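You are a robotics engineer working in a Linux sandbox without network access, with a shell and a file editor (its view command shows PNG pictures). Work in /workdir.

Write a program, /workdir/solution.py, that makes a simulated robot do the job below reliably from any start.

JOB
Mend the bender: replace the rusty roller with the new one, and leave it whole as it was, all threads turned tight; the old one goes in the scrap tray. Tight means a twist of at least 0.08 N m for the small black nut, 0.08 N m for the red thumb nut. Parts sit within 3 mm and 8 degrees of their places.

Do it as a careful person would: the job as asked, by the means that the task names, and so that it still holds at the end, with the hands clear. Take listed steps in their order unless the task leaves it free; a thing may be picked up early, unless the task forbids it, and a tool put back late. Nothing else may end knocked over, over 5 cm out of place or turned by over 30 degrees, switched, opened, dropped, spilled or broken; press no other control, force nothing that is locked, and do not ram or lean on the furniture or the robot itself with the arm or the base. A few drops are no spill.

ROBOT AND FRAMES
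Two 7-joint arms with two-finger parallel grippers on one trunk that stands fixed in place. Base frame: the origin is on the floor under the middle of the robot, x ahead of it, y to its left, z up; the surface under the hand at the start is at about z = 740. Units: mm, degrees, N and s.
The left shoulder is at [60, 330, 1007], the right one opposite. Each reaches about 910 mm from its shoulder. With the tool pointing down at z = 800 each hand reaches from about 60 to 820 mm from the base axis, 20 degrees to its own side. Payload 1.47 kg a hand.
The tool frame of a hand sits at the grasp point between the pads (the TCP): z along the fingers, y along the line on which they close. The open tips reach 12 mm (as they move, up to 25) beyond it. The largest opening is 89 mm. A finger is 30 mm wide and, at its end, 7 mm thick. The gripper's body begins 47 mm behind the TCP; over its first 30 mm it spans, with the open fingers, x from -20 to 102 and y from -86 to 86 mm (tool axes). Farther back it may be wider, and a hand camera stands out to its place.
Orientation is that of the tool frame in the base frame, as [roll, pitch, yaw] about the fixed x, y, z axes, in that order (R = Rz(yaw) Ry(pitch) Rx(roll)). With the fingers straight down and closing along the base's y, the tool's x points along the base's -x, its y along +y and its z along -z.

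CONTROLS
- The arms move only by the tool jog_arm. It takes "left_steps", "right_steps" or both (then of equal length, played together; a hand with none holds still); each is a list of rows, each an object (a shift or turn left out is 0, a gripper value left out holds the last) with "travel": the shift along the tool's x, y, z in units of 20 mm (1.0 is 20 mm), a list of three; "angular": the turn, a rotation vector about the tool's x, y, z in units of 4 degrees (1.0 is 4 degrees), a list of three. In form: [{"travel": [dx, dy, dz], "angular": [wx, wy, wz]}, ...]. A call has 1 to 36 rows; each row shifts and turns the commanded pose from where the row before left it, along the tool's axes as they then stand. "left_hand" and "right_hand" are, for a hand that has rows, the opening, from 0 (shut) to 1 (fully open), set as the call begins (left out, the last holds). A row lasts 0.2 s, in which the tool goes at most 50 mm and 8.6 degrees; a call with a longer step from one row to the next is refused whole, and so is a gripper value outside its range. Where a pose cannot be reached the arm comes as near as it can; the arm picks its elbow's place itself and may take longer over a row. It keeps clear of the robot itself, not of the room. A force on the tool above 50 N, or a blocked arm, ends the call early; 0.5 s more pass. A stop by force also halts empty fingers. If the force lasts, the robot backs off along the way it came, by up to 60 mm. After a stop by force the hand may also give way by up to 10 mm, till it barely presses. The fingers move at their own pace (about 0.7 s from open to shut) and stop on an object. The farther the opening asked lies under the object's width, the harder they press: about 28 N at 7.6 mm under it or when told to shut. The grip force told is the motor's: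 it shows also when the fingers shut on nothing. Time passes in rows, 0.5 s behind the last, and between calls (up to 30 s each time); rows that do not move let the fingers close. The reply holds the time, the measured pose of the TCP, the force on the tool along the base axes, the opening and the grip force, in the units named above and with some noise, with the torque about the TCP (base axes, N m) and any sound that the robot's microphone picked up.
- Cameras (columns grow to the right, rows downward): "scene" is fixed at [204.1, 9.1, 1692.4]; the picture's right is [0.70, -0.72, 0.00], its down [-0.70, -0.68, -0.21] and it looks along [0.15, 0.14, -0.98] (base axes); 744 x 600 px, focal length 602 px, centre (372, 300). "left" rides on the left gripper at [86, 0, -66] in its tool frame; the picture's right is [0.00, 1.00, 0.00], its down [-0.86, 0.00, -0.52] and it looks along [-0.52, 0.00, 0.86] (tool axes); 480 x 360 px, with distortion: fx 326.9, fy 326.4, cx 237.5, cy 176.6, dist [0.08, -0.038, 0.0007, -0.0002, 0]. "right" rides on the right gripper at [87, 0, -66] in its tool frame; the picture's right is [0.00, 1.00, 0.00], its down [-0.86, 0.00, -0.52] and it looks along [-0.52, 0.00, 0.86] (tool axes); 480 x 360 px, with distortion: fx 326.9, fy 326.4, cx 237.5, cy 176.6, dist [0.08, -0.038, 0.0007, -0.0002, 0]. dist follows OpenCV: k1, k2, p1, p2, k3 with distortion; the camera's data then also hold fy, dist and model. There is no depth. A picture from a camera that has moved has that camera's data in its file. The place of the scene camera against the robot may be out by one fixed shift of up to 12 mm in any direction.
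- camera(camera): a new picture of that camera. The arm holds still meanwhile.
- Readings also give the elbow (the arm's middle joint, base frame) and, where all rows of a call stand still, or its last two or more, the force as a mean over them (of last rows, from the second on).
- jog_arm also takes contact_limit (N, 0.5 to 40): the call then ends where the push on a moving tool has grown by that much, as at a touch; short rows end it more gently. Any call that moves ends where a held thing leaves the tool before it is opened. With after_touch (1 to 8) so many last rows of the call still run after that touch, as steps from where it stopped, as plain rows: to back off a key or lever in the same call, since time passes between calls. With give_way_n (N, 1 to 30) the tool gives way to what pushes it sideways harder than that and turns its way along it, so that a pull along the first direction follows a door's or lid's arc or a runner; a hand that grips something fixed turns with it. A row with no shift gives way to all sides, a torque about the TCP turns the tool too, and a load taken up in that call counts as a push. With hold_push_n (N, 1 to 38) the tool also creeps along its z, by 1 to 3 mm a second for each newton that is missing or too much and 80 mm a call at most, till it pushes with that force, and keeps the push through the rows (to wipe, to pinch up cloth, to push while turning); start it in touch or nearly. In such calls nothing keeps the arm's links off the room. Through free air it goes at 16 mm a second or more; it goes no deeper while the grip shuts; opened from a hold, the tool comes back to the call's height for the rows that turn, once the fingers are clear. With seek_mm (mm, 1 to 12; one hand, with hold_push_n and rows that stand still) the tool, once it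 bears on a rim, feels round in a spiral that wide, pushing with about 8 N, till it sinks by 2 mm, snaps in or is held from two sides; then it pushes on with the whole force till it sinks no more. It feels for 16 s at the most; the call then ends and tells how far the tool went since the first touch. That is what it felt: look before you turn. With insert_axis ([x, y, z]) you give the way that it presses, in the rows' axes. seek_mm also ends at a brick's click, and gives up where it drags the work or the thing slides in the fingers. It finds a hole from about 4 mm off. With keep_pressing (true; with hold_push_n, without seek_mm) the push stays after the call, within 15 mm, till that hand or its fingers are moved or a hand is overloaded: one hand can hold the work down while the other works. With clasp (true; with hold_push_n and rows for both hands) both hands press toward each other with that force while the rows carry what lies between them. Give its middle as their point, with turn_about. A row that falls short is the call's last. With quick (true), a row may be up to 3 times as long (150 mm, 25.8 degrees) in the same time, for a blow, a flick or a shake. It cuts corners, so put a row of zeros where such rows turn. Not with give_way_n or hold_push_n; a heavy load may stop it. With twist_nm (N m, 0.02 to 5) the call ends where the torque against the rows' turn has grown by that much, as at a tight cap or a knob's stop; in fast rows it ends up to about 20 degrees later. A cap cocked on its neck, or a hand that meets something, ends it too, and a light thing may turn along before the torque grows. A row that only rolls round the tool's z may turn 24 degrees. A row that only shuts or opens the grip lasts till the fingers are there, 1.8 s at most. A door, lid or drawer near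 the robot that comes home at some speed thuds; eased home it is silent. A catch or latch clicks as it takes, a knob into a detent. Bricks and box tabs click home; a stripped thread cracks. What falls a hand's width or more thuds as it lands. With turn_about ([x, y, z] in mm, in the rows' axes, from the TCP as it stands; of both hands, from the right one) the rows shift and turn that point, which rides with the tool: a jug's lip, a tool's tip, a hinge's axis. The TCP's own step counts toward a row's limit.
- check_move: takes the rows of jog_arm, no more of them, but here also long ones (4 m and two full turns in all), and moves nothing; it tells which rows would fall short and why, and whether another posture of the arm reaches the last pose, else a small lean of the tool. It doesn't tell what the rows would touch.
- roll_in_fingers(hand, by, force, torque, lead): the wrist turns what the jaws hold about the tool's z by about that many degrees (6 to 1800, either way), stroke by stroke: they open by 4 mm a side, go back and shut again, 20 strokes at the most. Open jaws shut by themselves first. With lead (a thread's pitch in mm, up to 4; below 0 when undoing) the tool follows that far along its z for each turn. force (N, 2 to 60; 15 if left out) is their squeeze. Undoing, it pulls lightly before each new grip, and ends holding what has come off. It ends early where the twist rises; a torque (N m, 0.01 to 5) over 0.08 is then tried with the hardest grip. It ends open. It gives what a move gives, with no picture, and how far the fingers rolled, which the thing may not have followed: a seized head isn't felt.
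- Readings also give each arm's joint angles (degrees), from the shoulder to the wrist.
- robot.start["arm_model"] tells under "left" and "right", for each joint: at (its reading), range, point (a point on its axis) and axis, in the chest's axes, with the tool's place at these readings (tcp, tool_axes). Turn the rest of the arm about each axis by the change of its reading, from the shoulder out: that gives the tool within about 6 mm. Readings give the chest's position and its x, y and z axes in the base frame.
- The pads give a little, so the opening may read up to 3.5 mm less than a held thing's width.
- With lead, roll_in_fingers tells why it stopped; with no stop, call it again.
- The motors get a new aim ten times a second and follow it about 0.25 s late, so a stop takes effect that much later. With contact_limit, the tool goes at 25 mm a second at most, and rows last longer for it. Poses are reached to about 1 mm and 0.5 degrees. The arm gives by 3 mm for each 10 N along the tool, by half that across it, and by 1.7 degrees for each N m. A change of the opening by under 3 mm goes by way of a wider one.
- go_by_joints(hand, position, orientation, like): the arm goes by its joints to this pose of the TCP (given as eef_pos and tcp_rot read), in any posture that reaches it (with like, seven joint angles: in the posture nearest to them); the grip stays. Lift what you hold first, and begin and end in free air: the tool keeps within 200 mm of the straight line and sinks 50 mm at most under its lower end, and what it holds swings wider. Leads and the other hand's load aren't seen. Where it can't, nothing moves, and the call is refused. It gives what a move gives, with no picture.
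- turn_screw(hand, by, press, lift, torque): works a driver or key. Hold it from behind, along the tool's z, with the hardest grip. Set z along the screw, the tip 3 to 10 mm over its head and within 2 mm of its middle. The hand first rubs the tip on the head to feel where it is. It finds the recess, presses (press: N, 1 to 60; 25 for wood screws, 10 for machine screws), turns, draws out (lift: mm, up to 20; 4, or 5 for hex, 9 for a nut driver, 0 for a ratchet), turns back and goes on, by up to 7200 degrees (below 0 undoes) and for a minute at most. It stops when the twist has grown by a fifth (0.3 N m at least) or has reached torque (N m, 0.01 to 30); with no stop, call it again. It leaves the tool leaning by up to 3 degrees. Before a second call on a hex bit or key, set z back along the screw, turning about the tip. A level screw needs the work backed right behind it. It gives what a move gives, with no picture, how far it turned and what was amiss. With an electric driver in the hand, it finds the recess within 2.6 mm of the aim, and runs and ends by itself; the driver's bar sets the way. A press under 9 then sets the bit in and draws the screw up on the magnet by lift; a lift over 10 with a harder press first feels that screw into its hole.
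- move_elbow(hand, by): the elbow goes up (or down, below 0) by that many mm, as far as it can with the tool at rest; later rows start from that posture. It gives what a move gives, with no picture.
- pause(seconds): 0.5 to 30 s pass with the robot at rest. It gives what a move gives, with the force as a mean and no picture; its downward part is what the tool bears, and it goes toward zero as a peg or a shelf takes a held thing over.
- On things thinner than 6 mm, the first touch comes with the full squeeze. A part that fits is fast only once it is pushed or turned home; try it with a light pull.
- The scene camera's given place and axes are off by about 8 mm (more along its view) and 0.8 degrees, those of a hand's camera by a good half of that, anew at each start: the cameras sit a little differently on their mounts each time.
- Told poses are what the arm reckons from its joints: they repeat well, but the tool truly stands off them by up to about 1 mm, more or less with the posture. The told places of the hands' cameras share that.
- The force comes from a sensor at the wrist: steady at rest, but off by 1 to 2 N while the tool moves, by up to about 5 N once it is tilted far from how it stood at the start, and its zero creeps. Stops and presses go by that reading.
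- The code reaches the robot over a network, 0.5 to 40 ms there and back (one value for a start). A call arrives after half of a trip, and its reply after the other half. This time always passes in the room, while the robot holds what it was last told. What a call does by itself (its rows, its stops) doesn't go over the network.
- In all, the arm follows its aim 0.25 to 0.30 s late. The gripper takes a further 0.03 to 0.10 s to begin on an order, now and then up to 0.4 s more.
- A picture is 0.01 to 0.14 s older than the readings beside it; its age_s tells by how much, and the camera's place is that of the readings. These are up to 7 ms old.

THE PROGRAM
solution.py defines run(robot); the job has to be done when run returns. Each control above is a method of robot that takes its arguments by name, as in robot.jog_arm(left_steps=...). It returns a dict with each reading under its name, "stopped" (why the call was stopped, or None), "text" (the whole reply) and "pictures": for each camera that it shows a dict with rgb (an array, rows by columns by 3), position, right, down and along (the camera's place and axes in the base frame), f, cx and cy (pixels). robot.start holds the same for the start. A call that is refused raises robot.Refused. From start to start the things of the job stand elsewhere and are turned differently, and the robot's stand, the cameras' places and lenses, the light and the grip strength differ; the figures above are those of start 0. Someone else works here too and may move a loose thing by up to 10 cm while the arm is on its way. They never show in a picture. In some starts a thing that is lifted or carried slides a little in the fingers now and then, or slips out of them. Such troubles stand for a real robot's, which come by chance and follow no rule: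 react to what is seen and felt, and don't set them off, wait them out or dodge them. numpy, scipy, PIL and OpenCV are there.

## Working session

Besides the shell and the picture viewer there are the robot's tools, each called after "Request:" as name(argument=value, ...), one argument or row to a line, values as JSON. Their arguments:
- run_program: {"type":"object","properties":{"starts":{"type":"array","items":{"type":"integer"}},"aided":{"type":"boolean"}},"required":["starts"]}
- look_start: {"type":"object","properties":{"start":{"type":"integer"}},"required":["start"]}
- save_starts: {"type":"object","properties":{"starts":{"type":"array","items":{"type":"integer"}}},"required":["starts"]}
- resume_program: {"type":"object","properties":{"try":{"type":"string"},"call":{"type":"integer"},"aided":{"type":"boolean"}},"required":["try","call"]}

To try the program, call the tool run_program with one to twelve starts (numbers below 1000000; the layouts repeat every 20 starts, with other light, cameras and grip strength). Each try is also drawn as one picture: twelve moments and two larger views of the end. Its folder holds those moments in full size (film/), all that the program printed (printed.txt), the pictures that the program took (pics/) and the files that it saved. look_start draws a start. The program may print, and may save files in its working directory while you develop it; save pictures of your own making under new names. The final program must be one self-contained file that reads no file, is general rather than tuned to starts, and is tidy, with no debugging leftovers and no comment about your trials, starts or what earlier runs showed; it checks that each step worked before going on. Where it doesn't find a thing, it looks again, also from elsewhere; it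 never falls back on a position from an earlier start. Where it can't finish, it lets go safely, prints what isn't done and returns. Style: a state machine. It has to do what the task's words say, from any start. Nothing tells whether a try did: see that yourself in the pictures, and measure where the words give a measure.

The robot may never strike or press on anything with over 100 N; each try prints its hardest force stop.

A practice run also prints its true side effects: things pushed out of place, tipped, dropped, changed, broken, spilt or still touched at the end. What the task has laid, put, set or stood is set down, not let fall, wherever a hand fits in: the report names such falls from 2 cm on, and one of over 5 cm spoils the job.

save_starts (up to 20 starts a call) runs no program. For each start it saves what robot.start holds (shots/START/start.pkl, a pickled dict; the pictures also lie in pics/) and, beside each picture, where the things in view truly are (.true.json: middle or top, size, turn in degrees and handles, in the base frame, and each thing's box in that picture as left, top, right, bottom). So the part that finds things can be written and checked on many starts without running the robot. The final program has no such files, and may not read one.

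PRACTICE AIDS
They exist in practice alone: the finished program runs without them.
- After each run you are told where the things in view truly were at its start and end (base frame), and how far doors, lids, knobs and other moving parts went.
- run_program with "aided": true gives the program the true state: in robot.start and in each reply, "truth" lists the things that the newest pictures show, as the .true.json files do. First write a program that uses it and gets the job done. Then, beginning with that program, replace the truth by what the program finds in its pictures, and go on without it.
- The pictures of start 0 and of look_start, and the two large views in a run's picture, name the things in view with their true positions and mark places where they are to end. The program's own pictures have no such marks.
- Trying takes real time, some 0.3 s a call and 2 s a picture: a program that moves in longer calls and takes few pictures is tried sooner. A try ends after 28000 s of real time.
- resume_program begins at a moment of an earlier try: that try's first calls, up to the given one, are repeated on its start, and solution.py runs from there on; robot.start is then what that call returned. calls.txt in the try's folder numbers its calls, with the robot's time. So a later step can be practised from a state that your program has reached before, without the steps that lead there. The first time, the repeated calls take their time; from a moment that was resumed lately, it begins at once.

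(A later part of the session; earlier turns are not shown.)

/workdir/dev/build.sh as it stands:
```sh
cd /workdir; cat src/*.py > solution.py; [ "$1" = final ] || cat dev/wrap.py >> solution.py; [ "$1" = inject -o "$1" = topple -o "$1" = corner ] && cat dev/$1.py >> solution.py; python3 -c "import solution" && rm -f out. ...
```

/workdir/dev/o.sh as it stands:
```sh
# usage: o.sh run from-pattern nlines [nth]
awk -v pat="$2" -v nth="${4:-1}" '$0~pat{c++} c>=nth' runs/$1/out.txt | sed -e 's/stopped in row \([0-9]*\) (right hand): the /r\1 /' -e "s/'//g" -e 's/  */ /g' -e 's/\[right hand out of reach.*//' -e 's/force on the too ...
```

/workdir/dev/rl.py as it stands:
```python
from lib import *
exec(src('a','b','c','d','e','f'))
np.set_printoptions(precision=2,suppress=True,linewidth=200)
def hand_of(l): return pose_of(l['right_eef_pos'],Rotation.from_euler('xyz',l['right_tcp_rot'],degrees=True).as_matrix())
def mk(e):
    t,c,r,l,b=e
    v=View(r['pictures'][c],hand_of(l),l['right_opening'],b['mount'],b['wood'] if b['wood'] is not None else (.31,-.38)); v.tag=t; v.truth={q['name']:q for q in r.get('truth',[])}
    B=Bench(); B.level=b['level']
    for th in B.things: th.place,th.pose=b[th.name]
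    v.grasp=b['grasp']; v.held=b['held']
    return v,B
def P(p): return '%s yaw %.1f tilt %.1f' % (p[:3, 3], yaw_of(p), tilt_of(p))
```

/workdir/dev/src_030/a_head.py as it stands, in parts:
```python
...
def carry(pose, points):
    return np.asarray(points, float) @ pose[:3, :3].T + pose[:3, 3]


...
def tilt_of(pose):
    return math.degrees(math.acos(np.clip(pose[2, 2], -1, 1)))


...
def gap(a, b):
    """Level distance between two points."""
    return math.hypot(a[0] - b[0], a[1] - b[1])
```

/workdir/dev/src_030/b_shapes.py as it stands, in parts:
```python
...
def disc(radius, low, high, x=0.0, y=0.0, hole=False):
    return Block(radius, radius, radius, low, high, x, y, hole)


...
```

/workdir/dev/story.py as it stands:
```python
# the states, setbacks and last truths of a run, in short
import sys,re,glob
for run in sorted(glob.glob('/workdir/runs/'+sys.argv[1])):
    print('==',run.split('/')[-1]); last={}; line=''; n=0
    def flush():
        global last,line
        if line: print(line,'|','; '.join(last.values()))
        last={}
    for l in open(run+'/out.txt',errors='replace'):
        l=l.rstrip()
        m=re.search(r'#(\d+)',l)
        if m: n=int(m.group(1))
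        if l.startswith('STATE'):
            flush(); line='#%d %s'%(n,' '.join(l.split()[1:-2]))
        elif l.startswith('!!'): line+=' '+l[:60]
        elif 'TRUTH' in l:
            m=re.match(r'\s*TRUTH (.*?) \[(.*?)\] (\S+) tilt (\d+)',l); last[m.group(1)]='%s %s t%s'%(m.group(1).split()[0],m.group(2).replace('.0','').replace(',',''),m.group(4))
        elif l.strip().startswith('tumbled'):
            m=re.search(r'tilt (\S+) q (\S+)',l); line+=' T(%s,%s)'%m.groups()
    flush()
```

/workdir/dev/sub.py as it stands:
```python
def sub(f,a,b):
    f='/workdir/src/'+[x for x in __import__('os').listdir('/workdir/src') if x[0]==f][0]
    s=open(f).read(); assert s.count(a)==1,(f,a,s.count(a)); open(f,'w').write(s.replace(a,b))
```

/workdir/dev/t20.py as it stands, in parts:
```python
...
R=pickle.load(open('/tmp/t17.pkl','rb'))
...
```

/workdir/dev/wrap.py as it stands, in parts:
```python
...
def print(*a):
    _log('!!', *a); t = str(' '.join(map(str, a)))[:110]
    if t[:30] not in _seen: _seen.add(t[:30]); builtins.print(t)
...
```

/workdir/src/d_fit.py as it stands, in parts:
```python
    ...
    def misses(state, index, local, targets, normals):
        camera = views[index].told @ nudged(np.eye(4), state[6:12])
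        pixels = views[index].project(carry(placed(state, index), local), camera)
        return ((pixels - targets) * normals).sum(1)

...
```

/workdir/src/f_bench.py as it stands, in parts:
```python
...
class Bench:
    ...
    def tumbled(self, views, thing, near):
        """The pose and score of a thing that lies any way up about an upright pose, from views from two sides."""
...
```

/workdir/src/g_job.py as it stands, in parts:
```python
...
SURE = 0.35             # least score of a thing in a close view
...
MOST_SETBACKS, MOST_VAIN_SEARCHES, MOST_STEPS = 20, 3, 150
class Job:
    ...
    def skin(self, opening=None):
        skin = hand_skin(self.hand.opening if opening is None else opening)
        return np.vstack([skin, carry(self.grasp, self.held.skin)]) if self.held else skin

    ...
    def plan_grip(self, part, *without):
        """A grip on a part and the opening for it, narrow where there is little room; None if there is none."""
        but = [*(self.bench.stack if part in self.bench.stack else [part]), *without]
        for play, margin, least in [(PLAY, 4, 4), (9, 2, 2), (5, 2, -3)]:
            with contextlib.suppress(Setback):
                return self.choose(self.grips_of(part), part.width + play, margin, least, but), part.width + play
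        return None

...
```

Request:
run_program(
  starts=[40,42,44,45,46,48],
  aided=true,
)

```text
start 40: the program ran to its end; ended at 776 s after 362 calls; force stops 0; side effects: none; picture: runs/032_start40/film.png
truly, at the start (base frame, mm): new roller middle [392.0, -86.0, 758.0], turned -131.0 degrees; brass guide roller middle [426.0, 103.0, 767.0], turned -90.0 degrees; brass guide roller middle [426.0, 37.0, 767.0], turned -90.0 degrees; crank middle [403.0, 35.0, 805.0], turned -90.0 degrees; white spacer middle [403.0, 70.0, 802.0], turned -90.0 degrees; small black nut middle [426.0, 103.0, 779.0], turned -90.0 degrees; small black nut middle [426.0, 37.0, 779.0], turned -90.0 degrees; red thumb nut middle [403.0, 70.0, 813.0], turned -90.0 degrees; rusty roller middle [403.0, 70.0, 778.0], turned -90.0 degrees; scrap top [349.0, 266.0, 744.0], turned -125.0 degrees; scrap tray middle [349.0, 266.0, 754.0], turned -125.0 degrees; pick carton middle [403.0, -240.0, 749.0], turned -82.0 degrees; wax tin middle [323.0, -250.0, 749.0], turned -90.0 degrees; bender leaflet middle [700.0, 191.0, 873.0], turned -84.0 degrees; knob carton middle [483.0, -250.0, 752.0], turned -96.0 degrees; pickup carton middle [568.0, -240.0, 753.0], turned -86.0 degrees
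truly, at the end (base frame, mm): new roller middle [403.0, 70.0, 778.0], turned -89.0 degrees; brass guide roller middle [426.0, 103.0, 767.0], turned -90.0 degrees; brass guide roller middle [426.0, 37.0, 767.0], turned -90.0 degrees; crank middle [404.0, 35.0, 805.0], turned -89.0 degrees; white spacer middle [403.0, 70.0, 802.0], turned -69.0 degrees; small black nut middle [426.0, 103.0, 779.0], turned -90.0 degrees; small black nut middle [426.0, 37.0, 779.0], turned -90.0 degrees; red thumb nut middle [403.0, 70.0, 813.0], turned 45.0 degrees; rusty roller middle [350.0, 265.0, 762.0], turned -116.0 degrees; scrap top [349.0, 266.0, 744.0], turned -125.0 degrees; scrap tray middle [349.0, 266.0, 754.0], turned -125.0 degrees; bender leaflet middle [700.0, 191.0, 873.0], turned -84.0 degrees
truly, parts that move: blue card box inner wall turns from 90 (shut) to 0 (open) degrees: 0 at the start, 0 to 0 on the way, 0 at the end; blue card box wall top turns from 90 (shut) to 0 (open) degrees: 0 at the start, 0 to 0 on the way, 0 at the end; blue card box front wall turns from 90 (shut) to 0 (open) degrees: -0 at the start, -0 to -0 on the way, -0 at the end
put_aside: the held thing left the tool
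drag_out: the fingers had no room round the red thumb nut
start_thread: the thumb nut slides over its thread, so it is face down
The bender is mended and the rusty roller is in the scrap tray.

start 42: the program ran to its end; ended at 704 s after 287 calls; force stops 0; side effects: none; picture: runs/032_start42/film.png
truly, at the start (base frame, mm): new roller middle [536.0, -17.0, 758.0], turned 98.0 degrees; brass guide roller middle [426.0, 103.0, 767.0], turned -90.0 degrees; brass guide roller middle [426.0, 37.0, 767.0], turned -90.0 degrees; crank middle [403.0, 35.0, 805.0], turned -90.0 degrees; white spacer middle [403.0, 70.0, 802.0], turned -90.0 degrees; small black nut middle [426.0, 103.0, 779.0], turned -90.0 degrees; small black nut middle [426.0, 37.0, 779.0], turned -90.0 degrees; red thumb nut middle [403.0, 70.0, 813.0], turned -90.0 degrees; rusty roller middle [403.0, 70.0, 778.0], turned -90.0 degrees; scrap top [329.0, 254.0, 744.0], turned -68.0 degrees; pick carton middle [403.0, -240.0, 749.0], turned -82.0 degrees; knob carton middle [483.0, -250.0, 752.0], turned -96.0 degrees; pickup carton middle [568.0, -240.0, 753.0], turned -86.0 degrees; scrap tray middle [329.0, 254.0, 754.0], turned -68.0 degrees; blue card box inner wall middle [453.0, -371.0, 741.0], turned to 0.0 degrees (shut 90.0, open 0.0); blue card box wall top middle [453.0, -400.0, 741.0], turned to 0.0 degrees (shut 90.0, open 0.0)
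truly, at the end (base frame, mm): new roller middle [403.0, 70.0, 778.0], turned 90.0 degrees; brass guide roller middle [426.0, 103.0, 767.0], turned -90.0 degrees; brass guide roller middle [426.0, 37.0, 767.0], turned -90.0 degrees; crank middle [404.0, 35.0, 805.0], turned -90.0 degrees; white spacer middle [403.0, 70.0, 802.0], turned -165.0 degrees; small black nut middle [426.0, 103.0, 779.0], turned -90.0 degrees; small black nut middle [426.0, 37.0, 779.0], turned -90.0 degrees; red thumb nut middle [403.0, 70.0, 813.0], turned -91.0 degrees; rusty roller middle [329.0, 254.0, 762.0], turned -115.0 degrees; scrap top [329.0, 254.0, 744.0], turned -68.0 degrees; scrap tray middle [329.0, 254.0, 754.0], turned -68.0 degrees; bender leaflet middle [703.0, 129.0, 873.0], turned -94.0 degrees
truly, parts that move: blue card box inner wall turns from 90 (shut) to 0 (open) degrees: 0 at the start, 0 to 0 on the way, 0 at the end; blue card box wall top turns from 90 (shut) to 0 (open) degrees: 0 at the start, 0 to 0 on the way, 0 at the end; blue card box front wall turns from 90 (shut) to 0 (open) degrees: -0 at the start, -0 to -0 on the way, -0 at the end
put_aside: the held thing left the tool
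The bender is mended and the rusty roller is in the scrap tray.

start 44: the program ran to its end; ended at 769 s after 348 calls; force stops 0; side effects: none; picture: runs/032_start44/film.png
truly, at the start (base frame, mm): new roller middle [409.0, -29.0, 758.0], turned 178.0 degrees; brass guide roller middle [426.0, 153.0, 767.0], turned -90.0 degrees; brass guide roller middle [426.0, 87.0, 767.0], turned -90.0 degrees; crank middle [403.0, 86.0, 805.0], turned -90.0 degrees; white spacer middle [403.0, 120.0, 802.0], turned -90.0 degrees; small black nut middle [426.0, 153.0, 779.0], turned -90.0 degrees; small black nut middle [426.0, 87.0, 779.0], turned -90.0 degrees; red thumb nut middle [403.0, 120.0, 813.0], turned -90.0 degrees; rusty roller middle [403.0, 120.0, 778.0], turned -90.0 degrees; scrap top [457.0, 304.0, 744.0], turned -108.0 degrees; knob carton middle [483.0, -200.0, 752.0], turned -96.0 degrees; pick carton middle [403.0, -190.0, 749.0], turned -82.0 degrees; pickup carton middle [568.0, -190.0, 753.0], turned -86.0 degrees; scrap tray middle [457.0, 304.0, 754.0], turned -108.0 degrees; blue card box inner wall middle [453.0, -321.0, 741.0], turned to 0.0 degrees (shut 90.0, open 0.0); bender leaflet middle [709.0, 162.0, 873.0], turned -76.0 degrees
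truly, at the end (base frame, mm): new roller middle [403.0, 120.0, 778.0], turned 180.0 degrees; brass guide roller middle [426.0, 153.0, 767.0], turned -94.0 degrees; brass guide roller middle [426.0, 87.0, 767.0], turned -88.0 degrees; crank middle [403.0, 85.0, 805.0], turned -90.0 degrees; white spacer middle [403.0, 120.0, 802.0], turned -119.0 degrees; small black nut middle [426.0, 153.0, 779.0], turned -90.0 degrees; small black nut middle [426.0, 87.0, 779.0], turned -90.0 degrees; red thumb nut middle [403.0, 120.0, 813.0], turned -8.0 degrees; rusty roller middle [456.0, 303.0, 762.0], turned -122.0 degrees; scrap top [457.0, 304.0, 744.0], turned -108.0 degrees; scrap tray middle [457.0, 304.0, 754.0], turned -108.0 degrees; bender leaflet middle [709.0, 162.0, 873.0], turned -76.0 degrees
truly, parts that move: blue card box inner wall turns from 90 (shut) to 0 (open) degrees: 0 at the start, 0 to 0 on the way, 0 at the end; blue card box wall top turns from 90 (shut) to 0 (open) degrees: 0 at the start, 0 to 0 on the way, 0 at the end
put_aside: the held thing left the tool
take: the fingers did not get round the red thumb nut
The bender is mended and the rusty roller is in the scrap tray.

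start 45: the program ran to its end; ended at 1217 s after 783 calls; force stops 0; side effects: none; picture: runs/032_start45/film.png
truly, at the start (base frame, mm): new roller middle [322.0, -108.0, 758.0], turned 178.0 degrees; brass guide roller middle [376.0, 53.0, 767.0], turned -90.0 degrees; brass guide roller middle [376.0, -13.0, 767.0], turned -90.0 degrees; crank middle [353.0, -15.0, 805.0], turned -90.0 degrees; white spacer middle [353.0, 20.0, 802.0], turned -90.0 degrees; small black nut middle [376.0, 53.0, 779.0], turned -90.0 degrees; small black nut middle [376.0, -13.0, 779.0], turned -90.0 degrees; red thumb nut middle [353.0, 20.0, 813.0], turned -90.0 degrees; rusty roller middle [353.0, 20.0, 778.0], turned -90.0 degrees; scrap top [403.0, 243.0, 744.0], turned -111.0 degrees; scrap tray middle [403.0, 243.0, 754.0], turned -111.0 degrees; bender leaflet middle [638.0, 4.0, 873.0], turned -104.0 degrees; knob carton middle [433.0, -300.0, 752.0], turned -96.0 degrees; pickup carton middle [518.0, -290.0, 753.0], turned -86.0 degrees; pick carton middle [353.0, -290.0, 749.0], turned -82.0 degrees
truly, at the end (base frame, mm): 
truly, parts that move: blue card box inner wall turns from 90 (shut) to 0 (open) degrees: 0 at the start, 0 to 0 on the way, 0 at the end; blue card box wall top turns from 90 (shut) to 0 (open) degrees: 0 at the start, 0 to 0 on the way, 0 at the end
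put_aside: the held thing left the tool
take: the fingers did not get round the red thumb nut
drag_out: the fingers had no room round the red thumb nut
Not done: the red thumb nut is not on the post; the thumb nut is not tight

start 46: the program ran to its end; ended at 905 s after 458 calls; force stops 0; side effects: none; picture: runs/032_start46/film.png
truly, at the start (base frame, mm): new roller middle [335.0, -51.0, 758.0], turned -62.0 degrees; brass guide roller middle [376.0, 153.0, 767.0], turned -90.0 degrees; brass guide roller middle [376.0, 87.0, 767.0], turned -90.0 degrees; crank middle [353.0, 86.0, 805.0], turned -90.0 degrees; white spacer middle [353.0, 120.0, 802.0], turned -90.0 degrees; small black nut middle [376.0, 153.0, 779.0], turned -90.0 degrees; small black nut middle [376.0, 87.0, 779.0], turned -90.0 degrees; red thumb nut middle [353.0, 120.0, 813.0], turned -90.0 degrees; rusty roller middle [353.0, 120.0, 778.0], turned -90.0 degrees; scrap top [376.0, 305.0, 744.0], turned -109.0 degrees; pickup carton middle [518.0, -190.0, 753.0], turned -86.0 degrees; knob carton middle [433.0, -200.0, 752.0], turned -96.0 degrees; pick carton middle [353.0, -190.0, 749.0], turned -82.0 degrees; wax tin middle [273.0, -200.0, 749.0], turned -90.0 degrees; scrap tray middle [376.0, 305.0, 754.0], turned -109.0 degrees; bender leaflet middle [660.0, 194.0, 873.0], turned -92.0 degrees
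truly, at the end (base frame, mm): new roller middle [353.0, 120.0, 778.0], turned -91.0 degrees; brass guide roller middle [376.0, 153.0, 767.0], turned -90.0 degrees; brass guide roller middle [376.0, 87.0, 767.0], turned -90.0 degrees; crank middle [352.0, 86.0, 805.0], turned -91.0 degrees; white spacer middle [353.0, 120.0, 802.0], turned 54.0 degrees; small black nut middle [376.0, 153.0, 779.0], turned -90.0 degrees; small black nut middle [376.0, 87.0, 779.0], turned -90.0 degrees; red thumb nut middle [353.0, 120.0, 813.0], turned -180.0 degrees; rusty roller middle [377.0, 311.0, 762.0], turned -116.0 degrees; scrap top [378.0, 310.0, 744.0], turned -108.0 degrees; scrap tray middle [378.0, 310.0, 754.0], turned -108.0 degrees; bender leaflet middle [660.0, 194.0, 873.0], turned -92.0 degrees
truly, parts that move: blue card box inner wall turns from 90 (shut) to 0 (open) degrees: 0 at the start, 0 to 0 on the way, 0 at the end; blue card box wall top turns from 90 (shut) to 0 (open) degrees: 0 at the start, 0 to 0 on the way, 0 at the end; blue card box right front ear turns from 90 (shut) to 0 (open) degrees: -0 at the start, -0 to -0 on the way, -0 at the end; blue card box left front ear turns from 90 (shut) to 0 (open) degrees: -0 at the start, -0 to -0 on the way, -0 at the end; blue card box front wall turns from 90 (shut) to 0 (open) degrees: -0 at the start, -0 to -0 on the way, -0 at the end
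put_aside: the held thing left the tool
start_thread: the thumb nut slides over its thread, so it is face down
The bender is mended and the rusty roller is in the scrap tray.

start 48: the program ran to its end; ended at 1354 s after 588 calls; force stops 0; side effects: none; picture: runs/032_start48/film.png
truly, at the start (base frame, mm): new roller middle [251.0, 5.0, 758.0], turned 173.0 degrees; brass guide roller middle [376.0, 53.0, 767.0], turned -90.0 degrees; brass guide roller middle [376.0, -13.0, 767.0], turned -90.0 degrees; crank middle [353.0, -14.0, 805.0], turned -90.0 degrees; white spacer middle [353.0, 20.0, 802.0], turned -90.0 degrees; small black nut middle [376.0, 53.0, 779.0], turned -90.0 degrees; small black nut middle [376.0, -13.0, 779.0], turned -90.0 degrees; red thumb nut middle [353.0, 20.0, 813.0], turned -90.0 degrees; rusty roller middle [353.0, 20.0, 778.0], turned -90.0 degrees; scrap top [380.0, 206.0, 744.0], turned -101.0 degrees; bender leaflet middle [654.0, 21.0, 873.0], turned -87.0 degrees; pickup carton middle [518.0, -290.0, 753.0], turned -86.0 degrees; knob carton middle [433.0, -300.0, 752.0], turned -96.0 degrees; pick carton middle [353.0, -290.0, 749.0], turned -82.0 degrees; scrap tray middle [380.0, 206.0, 754.0], turned -101.0 degrees; wax tin middle [273.0, -300.0, 749.0], turned -90.0 degrees
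truly, at the end (base frame, mm): new roller middle [353.0, 20.0, 778.0], turned 180.0 degrees; brass guide roller middle [376.0, 53.0, 767.0], turned -90.0 degrees; brass guide roller middle [376.0, -13.0, 767.0], turned -90.0 degrees; crank middle [353.0, -15.0, 805.0], turned -91.0 degrees; white spacer middle [353.0, 20.0, 802.0], turned 70.0 degrees; small black nut middle [376.0, 53.0, 779.0], turned -90.0 degrees; small black nut middle [376.0, -13.0, 779.0], turned -90.0 degrees; red thumb nut middle [353.0, 20.0, 813.0], turned -1.0 degrees; rusty roller middle [381.0, 208.0, 762.0], turned -121.0 degrees; scrap top [380.0, 208.0, 744.0], turned -102.0 degrees; scrap tray middle [380.0, 208.0, 754.0], turned -102.0 degrees; bender leaflet middle [654.0, 21.0, 873.0], turned -87.0 degrees
truly, parts that move: blue card box inner wall turns from 90 (shut) to 0 (open) degrees: 0 at the start, 0 to 0 on the way, 0 at the end; blue card box wall top turns from 90 (shut) to 0 (open) degrees: 0 at the start, 0 to 0 on the way, 0 at the end; blue card box right front ear turns from 90 (shut) to 0 (open) degrees: -0 at the start, -0 to -0 on the way, -0 at the end; blue card box front wall turns from 90 (shut) to 0 (open) degrees: -0 at the start, -0 to -0 on the way, -0 at the end; blue card box left front ear turns from 90 (shut) to 0 (open) degrees: -0 at the start, -0 to -0 on the way, -0 at the end
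put_aside: the held thing left the tool
take: the fingers did not get round the crank
search: the crank is not to be seen
drag_out: the fingers had no room round the crank
The bender is mended and the rusty roller is in the scrap tray.
```

```bash
cd /workdir; python3 dev/story.py 032_start45 | grep -v "recover" | cut -c1-200 | sed -n '5,75p'; sh dev/o.sh 032_start40 'STATE drag_out' 22
```

```text
#14 measure_bender None | 
#34 search scrap tray | 
#43 search new roller | 
#51 unscrew red thumb nut | white 353 20 802 t4; red 353 20 824 t1
#62 lift red thumb nut !! INJECT corner red thumb nut 36 3 !! put_aside: the held thing left the tool | red 390 22 766 t0
#72 search red thumb nut | 
#92 take red thumb nut !! take: the fingers did not get round the red thumb nut | 
#102 search red thumb nut | 
#122 take red thumb nut !! take: the fingers did not get round the red thumb nut | 
#132 search red thumb nut | 
#152 take red thumb nut !! take: the fingers did not get round the red thumb nut | 
#162 search red thumb nut | 
#182 take red thumb nut !! take: the fingers did not get round the red thumb nut | 
#192 search red thumb nut | 
#212 take red thumb nut !! take: the fingers did not get round the red thumb nut | 
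#222 search red thumb nut | 
#242 take red thumb nut !! take: the fingers did not get round the red thumb nut | 
#252 search red thumb nut | 
#272 take red thumb nut !! take: the fingers did not get round the red thumb nut | white 353 20 801 t1
#282 search red thumb nut | 
#302 take red thumb nut !! take: the fingers did not get round the red thumb nut | 
#312 search red thumb nut | 
#332 take red thumb nut !! take: the fingers did not get round the red thumb nut | 
#342 search red thumb nut | 
#362 take red thumb nut !! take: the fingers did not get round the red thumb nut | 
#372 search red thumb nut | 
#392 take red thumb nut !! take: the fingers did not get round the red thumb nut | 
#402 search red thumb nut | 
#422 take red thumb nut !! take: the fingers did not get round the red thumb nut | 
#432 search red thumb nut | 
#452 take red thumb nut !! take: the fingers did not get round the red thumb nut | 
#462 search red thumb nut | 
#482 take red thumb nut !! take: the fingers did not get round the red thumb nut | 
#492 search red thumb nut | 
#512 take red thumb nut !! take: the fingers did not get round the red thumb nut | 
#522 search red thumb nut | 
#542 take red thumb nut !! take: the fingers did not get round the red thumb nut | 
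#552 search red thumb nut | 
#572 take red thumb nut | 
#572 make_room red thumb nut | 
#572 drag_out red thumb nut !! drag_out: the fingers had no room round the red thumb nut | white 353 20 802 t4; red 419 14 765 t37
#581 search red thumb nut | 
#595 take white spacer | 
#602 lift white spacer !! INJECT corner white spacer 11 -86 !! put_aside: the held thing left the tool | white 369 -255 751 t90
#612 search white spacer T(109.3,0.30) T(91.1,0.85) | 
#629 take crank | 
#636 lift crank | crank 349 -14 851 t4
#637 put_aside crank | crank 480 72 760 t0
#646 take rusty roller | 
#655 lift rusty roller | rusty 353 19 850 t0
#656 scrap rusty roller | rusty 404 243 762 t0
#666 tighten_guides None | 
#681 take new roller | 
#690 lift new roller | new 322 -108 770 t0
#691 put_on new roller | new 353 20 778 t0
#697 leave_on_post new roller | 
#701 take crank | 
#710 lift crank | crank 480 71 773 t0
#711 put_on crank | crank 354 -14 807 t0
#716 leave_on_post crank | crank 354 -15 805 t5
#720 take white spacer | white 371 -256 751 t90
#731 lift white spacer | white 370 -256 763 t90
#732 put_aside white spacer | white 485 96 745 t0
#742 take white spacer | 
#750 lift white spacer | white 484 96 756 t0
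#751 put_on white spacer | white 353 20 801 t0; crank 354 -14 806 t0
#756 leave_on_post white spacer | crank 354 -15 805 t5; white 353 20 802 t5
#760 take red thumb nut | 
#768 lift red thumb nut | red 460 14 758 t180
#769 give_up red thumb nut | 
#769 put_aside red thumb nut !! Not done: the red thumb nut is not on the post; the thumb | red 461 20 747 t180
STATE drag_out red thumb nut cpu 22
 #226 jog_ 6 t478 [ 474.6 98.4 841.1 -134.2 0.1 -0.2] F [0.2, 0.0, 0.0] Mz -0.01 op 36.1 J7 -3.9 
 #227 jog_ 3 t479 [ 474.4 96.6 815.8 -134.2 0.1 -0.2] F [0.0, 0.1, -0.1] Mz 0.01 op 0.0 J7 -4.2 {right_hand: 0.0} 
 #228 jog_ 20 t483 [ 474.9 97.2 790.7 -134.2 0.1 -0.2] F [0.2, -0.3, 0.2] Mz 0.01 op 0.0 J7 -4.4 {contact_limit: 2} r19 TOUCH
 #229 jog_ 18 t487 [ 510.5 97.4 789.7 -134.3 0.1 -0.1] F [1.1, 0.5, 2.7] Mz -0.01 op 0.0 J7 -6.6 {hold_push_n: 4} 
 TRUTH red thumb nut [494.0, 96.0, 754.0] -21.0 tilt 138 [740.0, 768.0]
!! drag_out: the fingers had no room round the red thumb nut
STATE recover red thumb nut cpu 22
 #230 jog_ 18 t491 [ 510.3 97.7 859.3 -134.2 0.1 -0.1] F [0.1, -0.1, -0.1] Mz 0.0 op 0.0 J7 -5.8 {contact_limit: 10} 
 TRUTH red thumb nut [496.0, 101.0, 746.0] -21.0 tilt 180 [740.0, 753.0]
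 #231 jog_ 11 t494 [ 510.1 97.7 1073.3 -134.2 0.2 -0.2] F [-0.1, -0.1, -0.2] Mz 0.01 op 0.0 J7 -4.2 
 #232 go_b 0 t496 [ 369. -19. 1111.2 -115.3 -1.7 0.5] F [0.2, -0.5, -0.2] Mz 0.02 op 0.0 J7 -19.7 
STATE search red thumb nut cpu 22
 #234 jog_ 1 t498 [ 368.9 -18.3 1111.8 -115.3 -1.6 0.4] F [0.1, -0.1, 0.1] Mz 0.01 op 88.8 J7 -19.7 {right_hand: 1.0} 
 #236 jog_ 12 t501 [ 441.3 99.9 938. -179.7 0.4 31.2] F [0.2, -0.2, 0.2] Mz 0.03 op 88.8 J7 84.9 
 #237 pic 43
 #239 jog_ 6 t503 [ 480.2 92.9 841.1 -155.3 0. 17. ] F [0.1, -0.1, 0.0] Mz 0.01 op 88.8 J7 43.5 
 #240 pic 44
 #242 jog_ 15 t506 [490.4 110.3 842.1 -65.2 0. -0.1] F [-0.1, -0.2, -0.1] Mz -0.01 op 88.8 J7 -50.5 
 #243 pic 45
 settle red thumb nut [495.37 99.67 739.3 ] yaw 0.0 tilt 0.0 q 0.92
 settle red thumb nut [495.29 100.2 739.3 ] yaw 0.0 tilt 0.0 q 0.78
```

```bash
cd /workdir && python3 - <<'E'
import sys
sys.path.insert(0,'/workdir/dev')
from sub import sub
sub('g','''        part, bench, hand = self.part, self.bench, self.hand
        for _ in range(4):
            plan = self.plan_grip(part)
''','''        part, bench, hand = self.part, self.bench, self.hand
        if len(self.misses) >= MOST_MISSES and part not in bench.stack:
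            self.misses.clear()
            return self.drag_out
        for _ in range(4):
            plan = self.plan_grip(part)
''')
sub('g','MOST_SETBACKS, MOST_VAIN_SEARCHES, MOST_STEPS = 20, 3, 150','MOST_MISSES, MOST_VAIN_SEARCHES, MOST_SETBACKS, MOST_STEPS = 3, 3, 24, 240')
E
python3 dev/story.py 032_start48 | grep -v "recover" | cut -c1-250 | sed -n '8,40p'; python3 dev/story.py 031_start32 | grep -v "recover" | cut -c1-250 | sed -n '8,40p'; python3 dev/story.py 032_start46 | grep -v "recover" | cut -c1-250 | sed -n '8,60p'
```

```text
#51 unscrew red thumb nut | white 353 20 802 t4; red 353 20 825 t0
#62 lift red thumb nut | red 353 19 838 t0
#63 put_aside red thumb nut | red 460 20 747 t1
#72 take white spacer | 
#82 lift white spacer !! INJECT corner white spacer 29 86 !! put_aside: the held thing left the tool | white 381 104 765 t0
#91 put_aside white spacer | white 472 -26 745 t1
#100 take crank | 
#108 lift crank !! INJECT corner crank -4 86 !! put_aside: the held thing left the tool | crank 355 135 753 t90
#119 search crank T(89.6,0.62) | 
#130 take rusty roller | 
#137 lift rusty roller | rusty 354 20 850 t0
#138 scrap rusty roller | rusty 380 206 762 t0
#148 tighten_guides None | 
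#163 take new roller | 
#172 lift new roller | new 251 5 770 t0
#173 put_on new roller | new 353 20 778 t0
#179 leave_on_post new roller | new 353 20 778 t0
#183 take crank !! take: the fingers did not get round the crank | 
#195 search crank T(94.4,0.07) T(27.1,0.00) T(43.9,0.06) T(97.1,0.00) T(95.7,0.20) T(29.4,0.26) T(93.2,0.00) T(95.5,0.00) !! search: the crank is not to be seen | 
#278 search crank T(106.2,0.50) | 
#289 take crank !! take: the fingers did not get round the crank | 
#299 search crank T(97.7,0.62) | 
#310 take crank | 
#310 make_room crank | 
#310 drag_out crank !! drag_out: the fingers had no room round the crank | crank 325 147 753 t90
#318 search crank T(54.7,0.05) T(89.8,0.60) | 
#335 take crank !! take: the fingers did not get round the crank | 
#346 search crank T(95.8,0.00) T(93.9,0.15) T(98.7,0.08) T(2.8,0.27) T(89.7,0.63) | 
#401 take crank !! take: the fingers did not get round the crank | rusty 381 208 762 t0; scrap 380 208 754 t0
#412 search crank T(97.0,0.14) T(99.5,0.13) T(100.5,0.00) T(89.8,0.00) T(54.8,0.28) T(89.7,0.61) | 
#475 take crank | 
#481 lift crank | crank 325 145 765 t90
#482 put_aside crank | crank 357 -151 760 t0
#51 unscrew red thumb nut | white 353 20 802 t3; red 353 20 825 t0
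#62 lift red thumb nut | red 353 19 838 t0
#63 put_aside red thumb nut | red 461 20 747 t1
#72 take white spacer | 
#81 lift white spacer | white 352 20 838 t4
#82 put_aside white spacer !! INJECT white spacer put_aside !! put_aside: the held thing left the tool | white 431 48 745 t0
#91 search white spacer | 
#102 take crank | 
#109 lift crank | crank 353 -14 851 t4
#110 put_aside crank | crank 473 -53 760 t0
#119 take rusty roller | 
#128 lift rusty roller | rusty 353 20 850 t0
#129 scrap rusty roller | rusty 386 224 762 t0
#139 tighten_guides None | 
#154 take new roller | 
#163 lift new roller | new 293 -114 770 t0
#164 put_on new roller !! INJECT new roller put_on !! put_on: the held thing left the tool | new 297 -99 758 t0
#172 search new roller | 
#183 take new roller | 
#190 lift new roller | new 297 -99 770 t0
#191 put_on new roller !! INJECT new roller put_on !! put_on: the held thing left the tool | new 281 -135 760 t90
#199 search new roller T(88.0,0.63) | 
#210 take new roller | 
#217 lift new roller | new 281 -135 772 t90
#218 put_aside new roller !! INJECT new roller put_aside !! put_aside: the held thing left the tool | new 341 -140 756 t115
#229 search new roller T(119.2,0.33) T(120.8,0.10) T(115.0,0.19) T(92.6,0.03) T(119.3,0.00) T(28.8,0.21) T(125.2,0.00) T(87.7,0.00) T(100.6,0.00) T(115.4,0.00) !! search: the new roller is not to be seen | 
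#322 search new roller T(121.7,0.32) T(122.7,0.15) T(120.2,0.00) T(119.0,0.11) T(28.6,0.19) T(96.7,0.00) T(122.6,0.00) T(119.7,0.17) T(122.0,0.00) T(90.1,0.00) T(46.4,0.00) !! search: the new roller is not to be seen | 
#423 search new roller T(119.9,0.32) | 
#434 take new roller | 
#441 lift new roller | new 342 -139 768 t115
#442 put_aside new roller | new 476 109 758 t0
#452 take new roller | 
#461 lift new roller | new 474 109 770 t0
#54 unscrew red thumb nut | white 353 120 802 t4; red 353 120 825 t3
#65 lift red thumb nut !! INJECT corner red thumb nut 57 47 !! put_aside: the held thing left the tool | red 449 172 746 t180
#76 search red thumb nut | 
#87 take white spacer | 
#94 lift white spacer !! INJECT corner white spacer 21 85 !! put_aside: the held thing left the tool | white 374 236 745 t180
#105 search white spacer | 
#116 take crank | 
#123 lift crank | crank 353 85 851 t4
#124 put_aside crank | crank 473 105 760 t0
#135 take rusty roller | 
#144 lift rusty roller | rusty 353 120 850 t0
#145 scrap rusty roller | rusty 375 306 762 t0
#155 tighten_guides None | 
#170 take new roller | 
#179 lift new roller | new 335 -52 770 t0
#180 put_on new roller | new 353 120 778 t0
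#186 leave_on_post new roller | 
#190 take crank | 
#199 lift crank | crank 473 105 773 t0
#200 put_on crank | crank 353 87 806 t0
#207 leave_on_post crank | crank 353 85 805 t5
#211 take white spacer | rusty 377 311 762 t0; scrap 378 310 754 t0
#218 lift white spacer | white 374 236 757 t180
#219 put_aside white spacer | white 460 116 745 t179
#229 take white spacer | 
#238 lift white spacer | white 460 116 756 t180
#239 put_on white spacer | white 353 120 801 t180; crank 353 87 806 t0
#244 leave_on_post white spacer | crank 353 85 805 t5; white 353 120 802 t176
#248 take red thumb nut | 
#256 lift red thumb nut | red 449 172 759 t180
#257 put_aside red thumb nut | red 462 116 747 t180
#267 search scrap tray | 
#280 search rusty roller | 
#292 take red thumb nut | 
#299 lift red thumb nut | red 463 117 759 t180
#300 put_on red thumb nut | red 353 120 818 t180
#305 start_thread red thumb nut !! start_thread: the thumb nut slides over its thread, so it | crank 353 86 806 t2; white 353 120 802 t176; red 354 121 813 t180
#308 put_aside red thumb nut | red 264 116 746 t180; crank 353 85 804 t5
#334 search red thumb nut | 
#348 take red thumb nut | 
#355 lift red thumb nut | red 264 115 759 t180
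#356 put_aside red thumb nut | red 403 -52 754 t90
#367 search red thumb nut T(89.7,0.89) | 
#381 take red thumb nut | red 404 -51 754 t90
#388 lift red thumb nut | red 403 -52 765 t90
#389 put_aside red thumb nut | red 255 188 746 t0
#401 take red thumb nut | red 256 188 747 t0
#409 lift red thumb nut | red 255 188 759 t0
#410 put_on red thumb nut | red 353 120 819 t0
#415 start_thread red thumb nut | red 353 120 819 t0
#418 screw_on red thumb nut | red 353 120 813 t0; white 353 120 802 t179; crank 353 86 806 t2
#445 inspect None | 
#454 withdraw None !! The bender is mended and the rusty roller is in the scrap | 
```

```bash
cd /workdir && python3 dev/t17.py && cat > dev/t24.py <<'E'
from t20 import *
import sys
ks=[k for k,r in enumerate(R) if r['name']=='new roller']
def job(a):
    k,var=a
    r=R[k]; vs=[mk(e) for e in r['es']]; B=vs[-1][1]; vs=[v for v,_ in vs]; th=B.new
    if var: th.blocks.append(disc(19.55,*var,hole=True))
    pose,q=B.tumbled(vs,th,r['near']); T=r['T']
    c=carry(pose,(th.skin.max(0)+th.skin.min(0))/2)
    return '%.2f/e%2.0f/t%3.0f'%(q,min(99,gap(c,T['centre'])) if T else 99,tilt_of(pose))
V=[None,(6.3,7.5),(6.9,6.9)]
if __name__=='__main__':
    ks=[k for k in ks if R[k]['pos']]+[k for k in ks if not R[k]['pos'] and R[k]['q']>0.15][:8]
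    with Pool(2) as p: O=p.map(job,[(k,v) for k in ks for v in V],1)
    for i,k in enumerate(ks): print(k,R[k]['run'],R[k]['pos'] and R[k]['T']['tilt'],*O[i*len(V):(i+1)*len(V)],sep='  ')
E
time python3 dev/t24.py
```

```text
202 115
Counter({('crank', False, False): 45, ('crank', True, True): 41, ('rusty roller', True, True): 39, ('new roller', False, False): 30, ('new roller', True, True): 21, ('red thumb nut', True, True): 11, ('white spacer', False, False): 10, ('rusty roller', False, False): 2, ('white spacer', True, True): 2, ('crank', True, False): 1})
32  026_start2  120  0.37/e11/t115  0.40/e11/t114  0.38/e12/t115
48  027_start0  120  0.58/e 1/t122  0.55/e 1/t122  0.59/e 1/t122
59  027_start18  90  0.29/e 4/t 40  0.29/e 3/t 42  0.28/e 4/t 40
60  027_start18  90  0.25/e 3/t 88  0.38/e 2/t 87  0.33/e 3/t 86
61  027_start18  90  0.29/e 5/t 33  0.33/e 5/t 81  0.38/e 5/t 80
67  027_start6  89  0.13/e29/t 99  0.09/e28/t119  0.11/e29/t 98
68  027_start6  89  0.53/e 0/t 88  0.58/e 0/t 88  0.51/e 0/t 88
69  027_start6  89  0.49/e 0/t 89  0.52/e 0/t 88  0.49/e 0/t 88
70  027_start6  89  0.54/e 0/t 88  0.61/e 0/t 88  0.53/e 0/t 88
71  027_start6  89  0.52/e 0/t 87  0.55/e 0/t 87  0.53/e 0/t 86
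92  028_start12  120  0.30/e 2/t114  0.33/e 2/t114  0.33/e 2/t114
104  029_start21  120  0.17/e10/t 90  0.18/e18/t 25  0.17/e16/t 13
105  029_start21  120  0.18/e12/t 86  0.14/e10/t 92  0.16/e11/t 89
170  030_start34  115  0.55/e 1/t115  0.56/e 1/t115  0.53/e 1/t115
171  030_start34  115  0.60/e 0/t115  0.60/e 0/t115  0.57/e 0/t115
172  030_start34  115  0.14/e22/t114  0.14/e22/t115  0.13/e22/t115
173  030_start34  115  0.50/e 1/t114  0.53/e 1/t115  0.47/e 1/t110
176  031_start32  90  0.64/e 1/t 88  0.63/e 1/t 91  0.60/e 1/t 88
177  031_start32  115  0.34/e 4/t119  0.39/e 4/t118  0.39/e 4/t120
183  031_start32  115  0.29/e 4/t119  0.35/e 4/t117  0.34/e 4/t120
184  031_start32  115  0.31/e 4/t119  0.32/e 4/t118  0.33/e 4/t120
8  025_start9  False  0.18/e99/t120  0.17/e99/t 22  0.17/e99/t 11
43  027_start0  False  0.19/e99/t 30  0.18/e99/t 41  0.18/e99/t 19
44  027_start0  False  0.25/e99/t119  0.25/e99/t 30  0.27/e99/t118
46  027_start0  False  0.12/e99/t 35  0.11/e99/t 38  0.12/e99/t 37
54  027_start18  False  0.18/e99/t 31  0.18/e99/t 31  0.18/e99/t 46
62  027_start6  False  0.26/e99/t 93  0.25/e99/t 93  0.25/e99/t 94
63  027_start6  False  0.18/e99/t 33  0.17/e99/t127  0.18/e99/t 31
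64  027_start6  False  0.18/e99/t 35  0.20/e99/t 51  0.19/e99/t 51
real	3m29.978s
user	6m53.159s
sys	0m0.459s
```

```bash
cd /workdir && python3 - <<'E'
import sys
sys.path.insert(0,'/workdir/dev')
from sub import sub
sub('g','score < SURE + 0.03 - 0.05 * self.vain_searches','score < SURE - 0.04 * self.vain_searches')
E
awk 'length>120' src/*.py; sh dev/build.sh; cp -r src dev/src_033
```

```text
1847 solution.py
```

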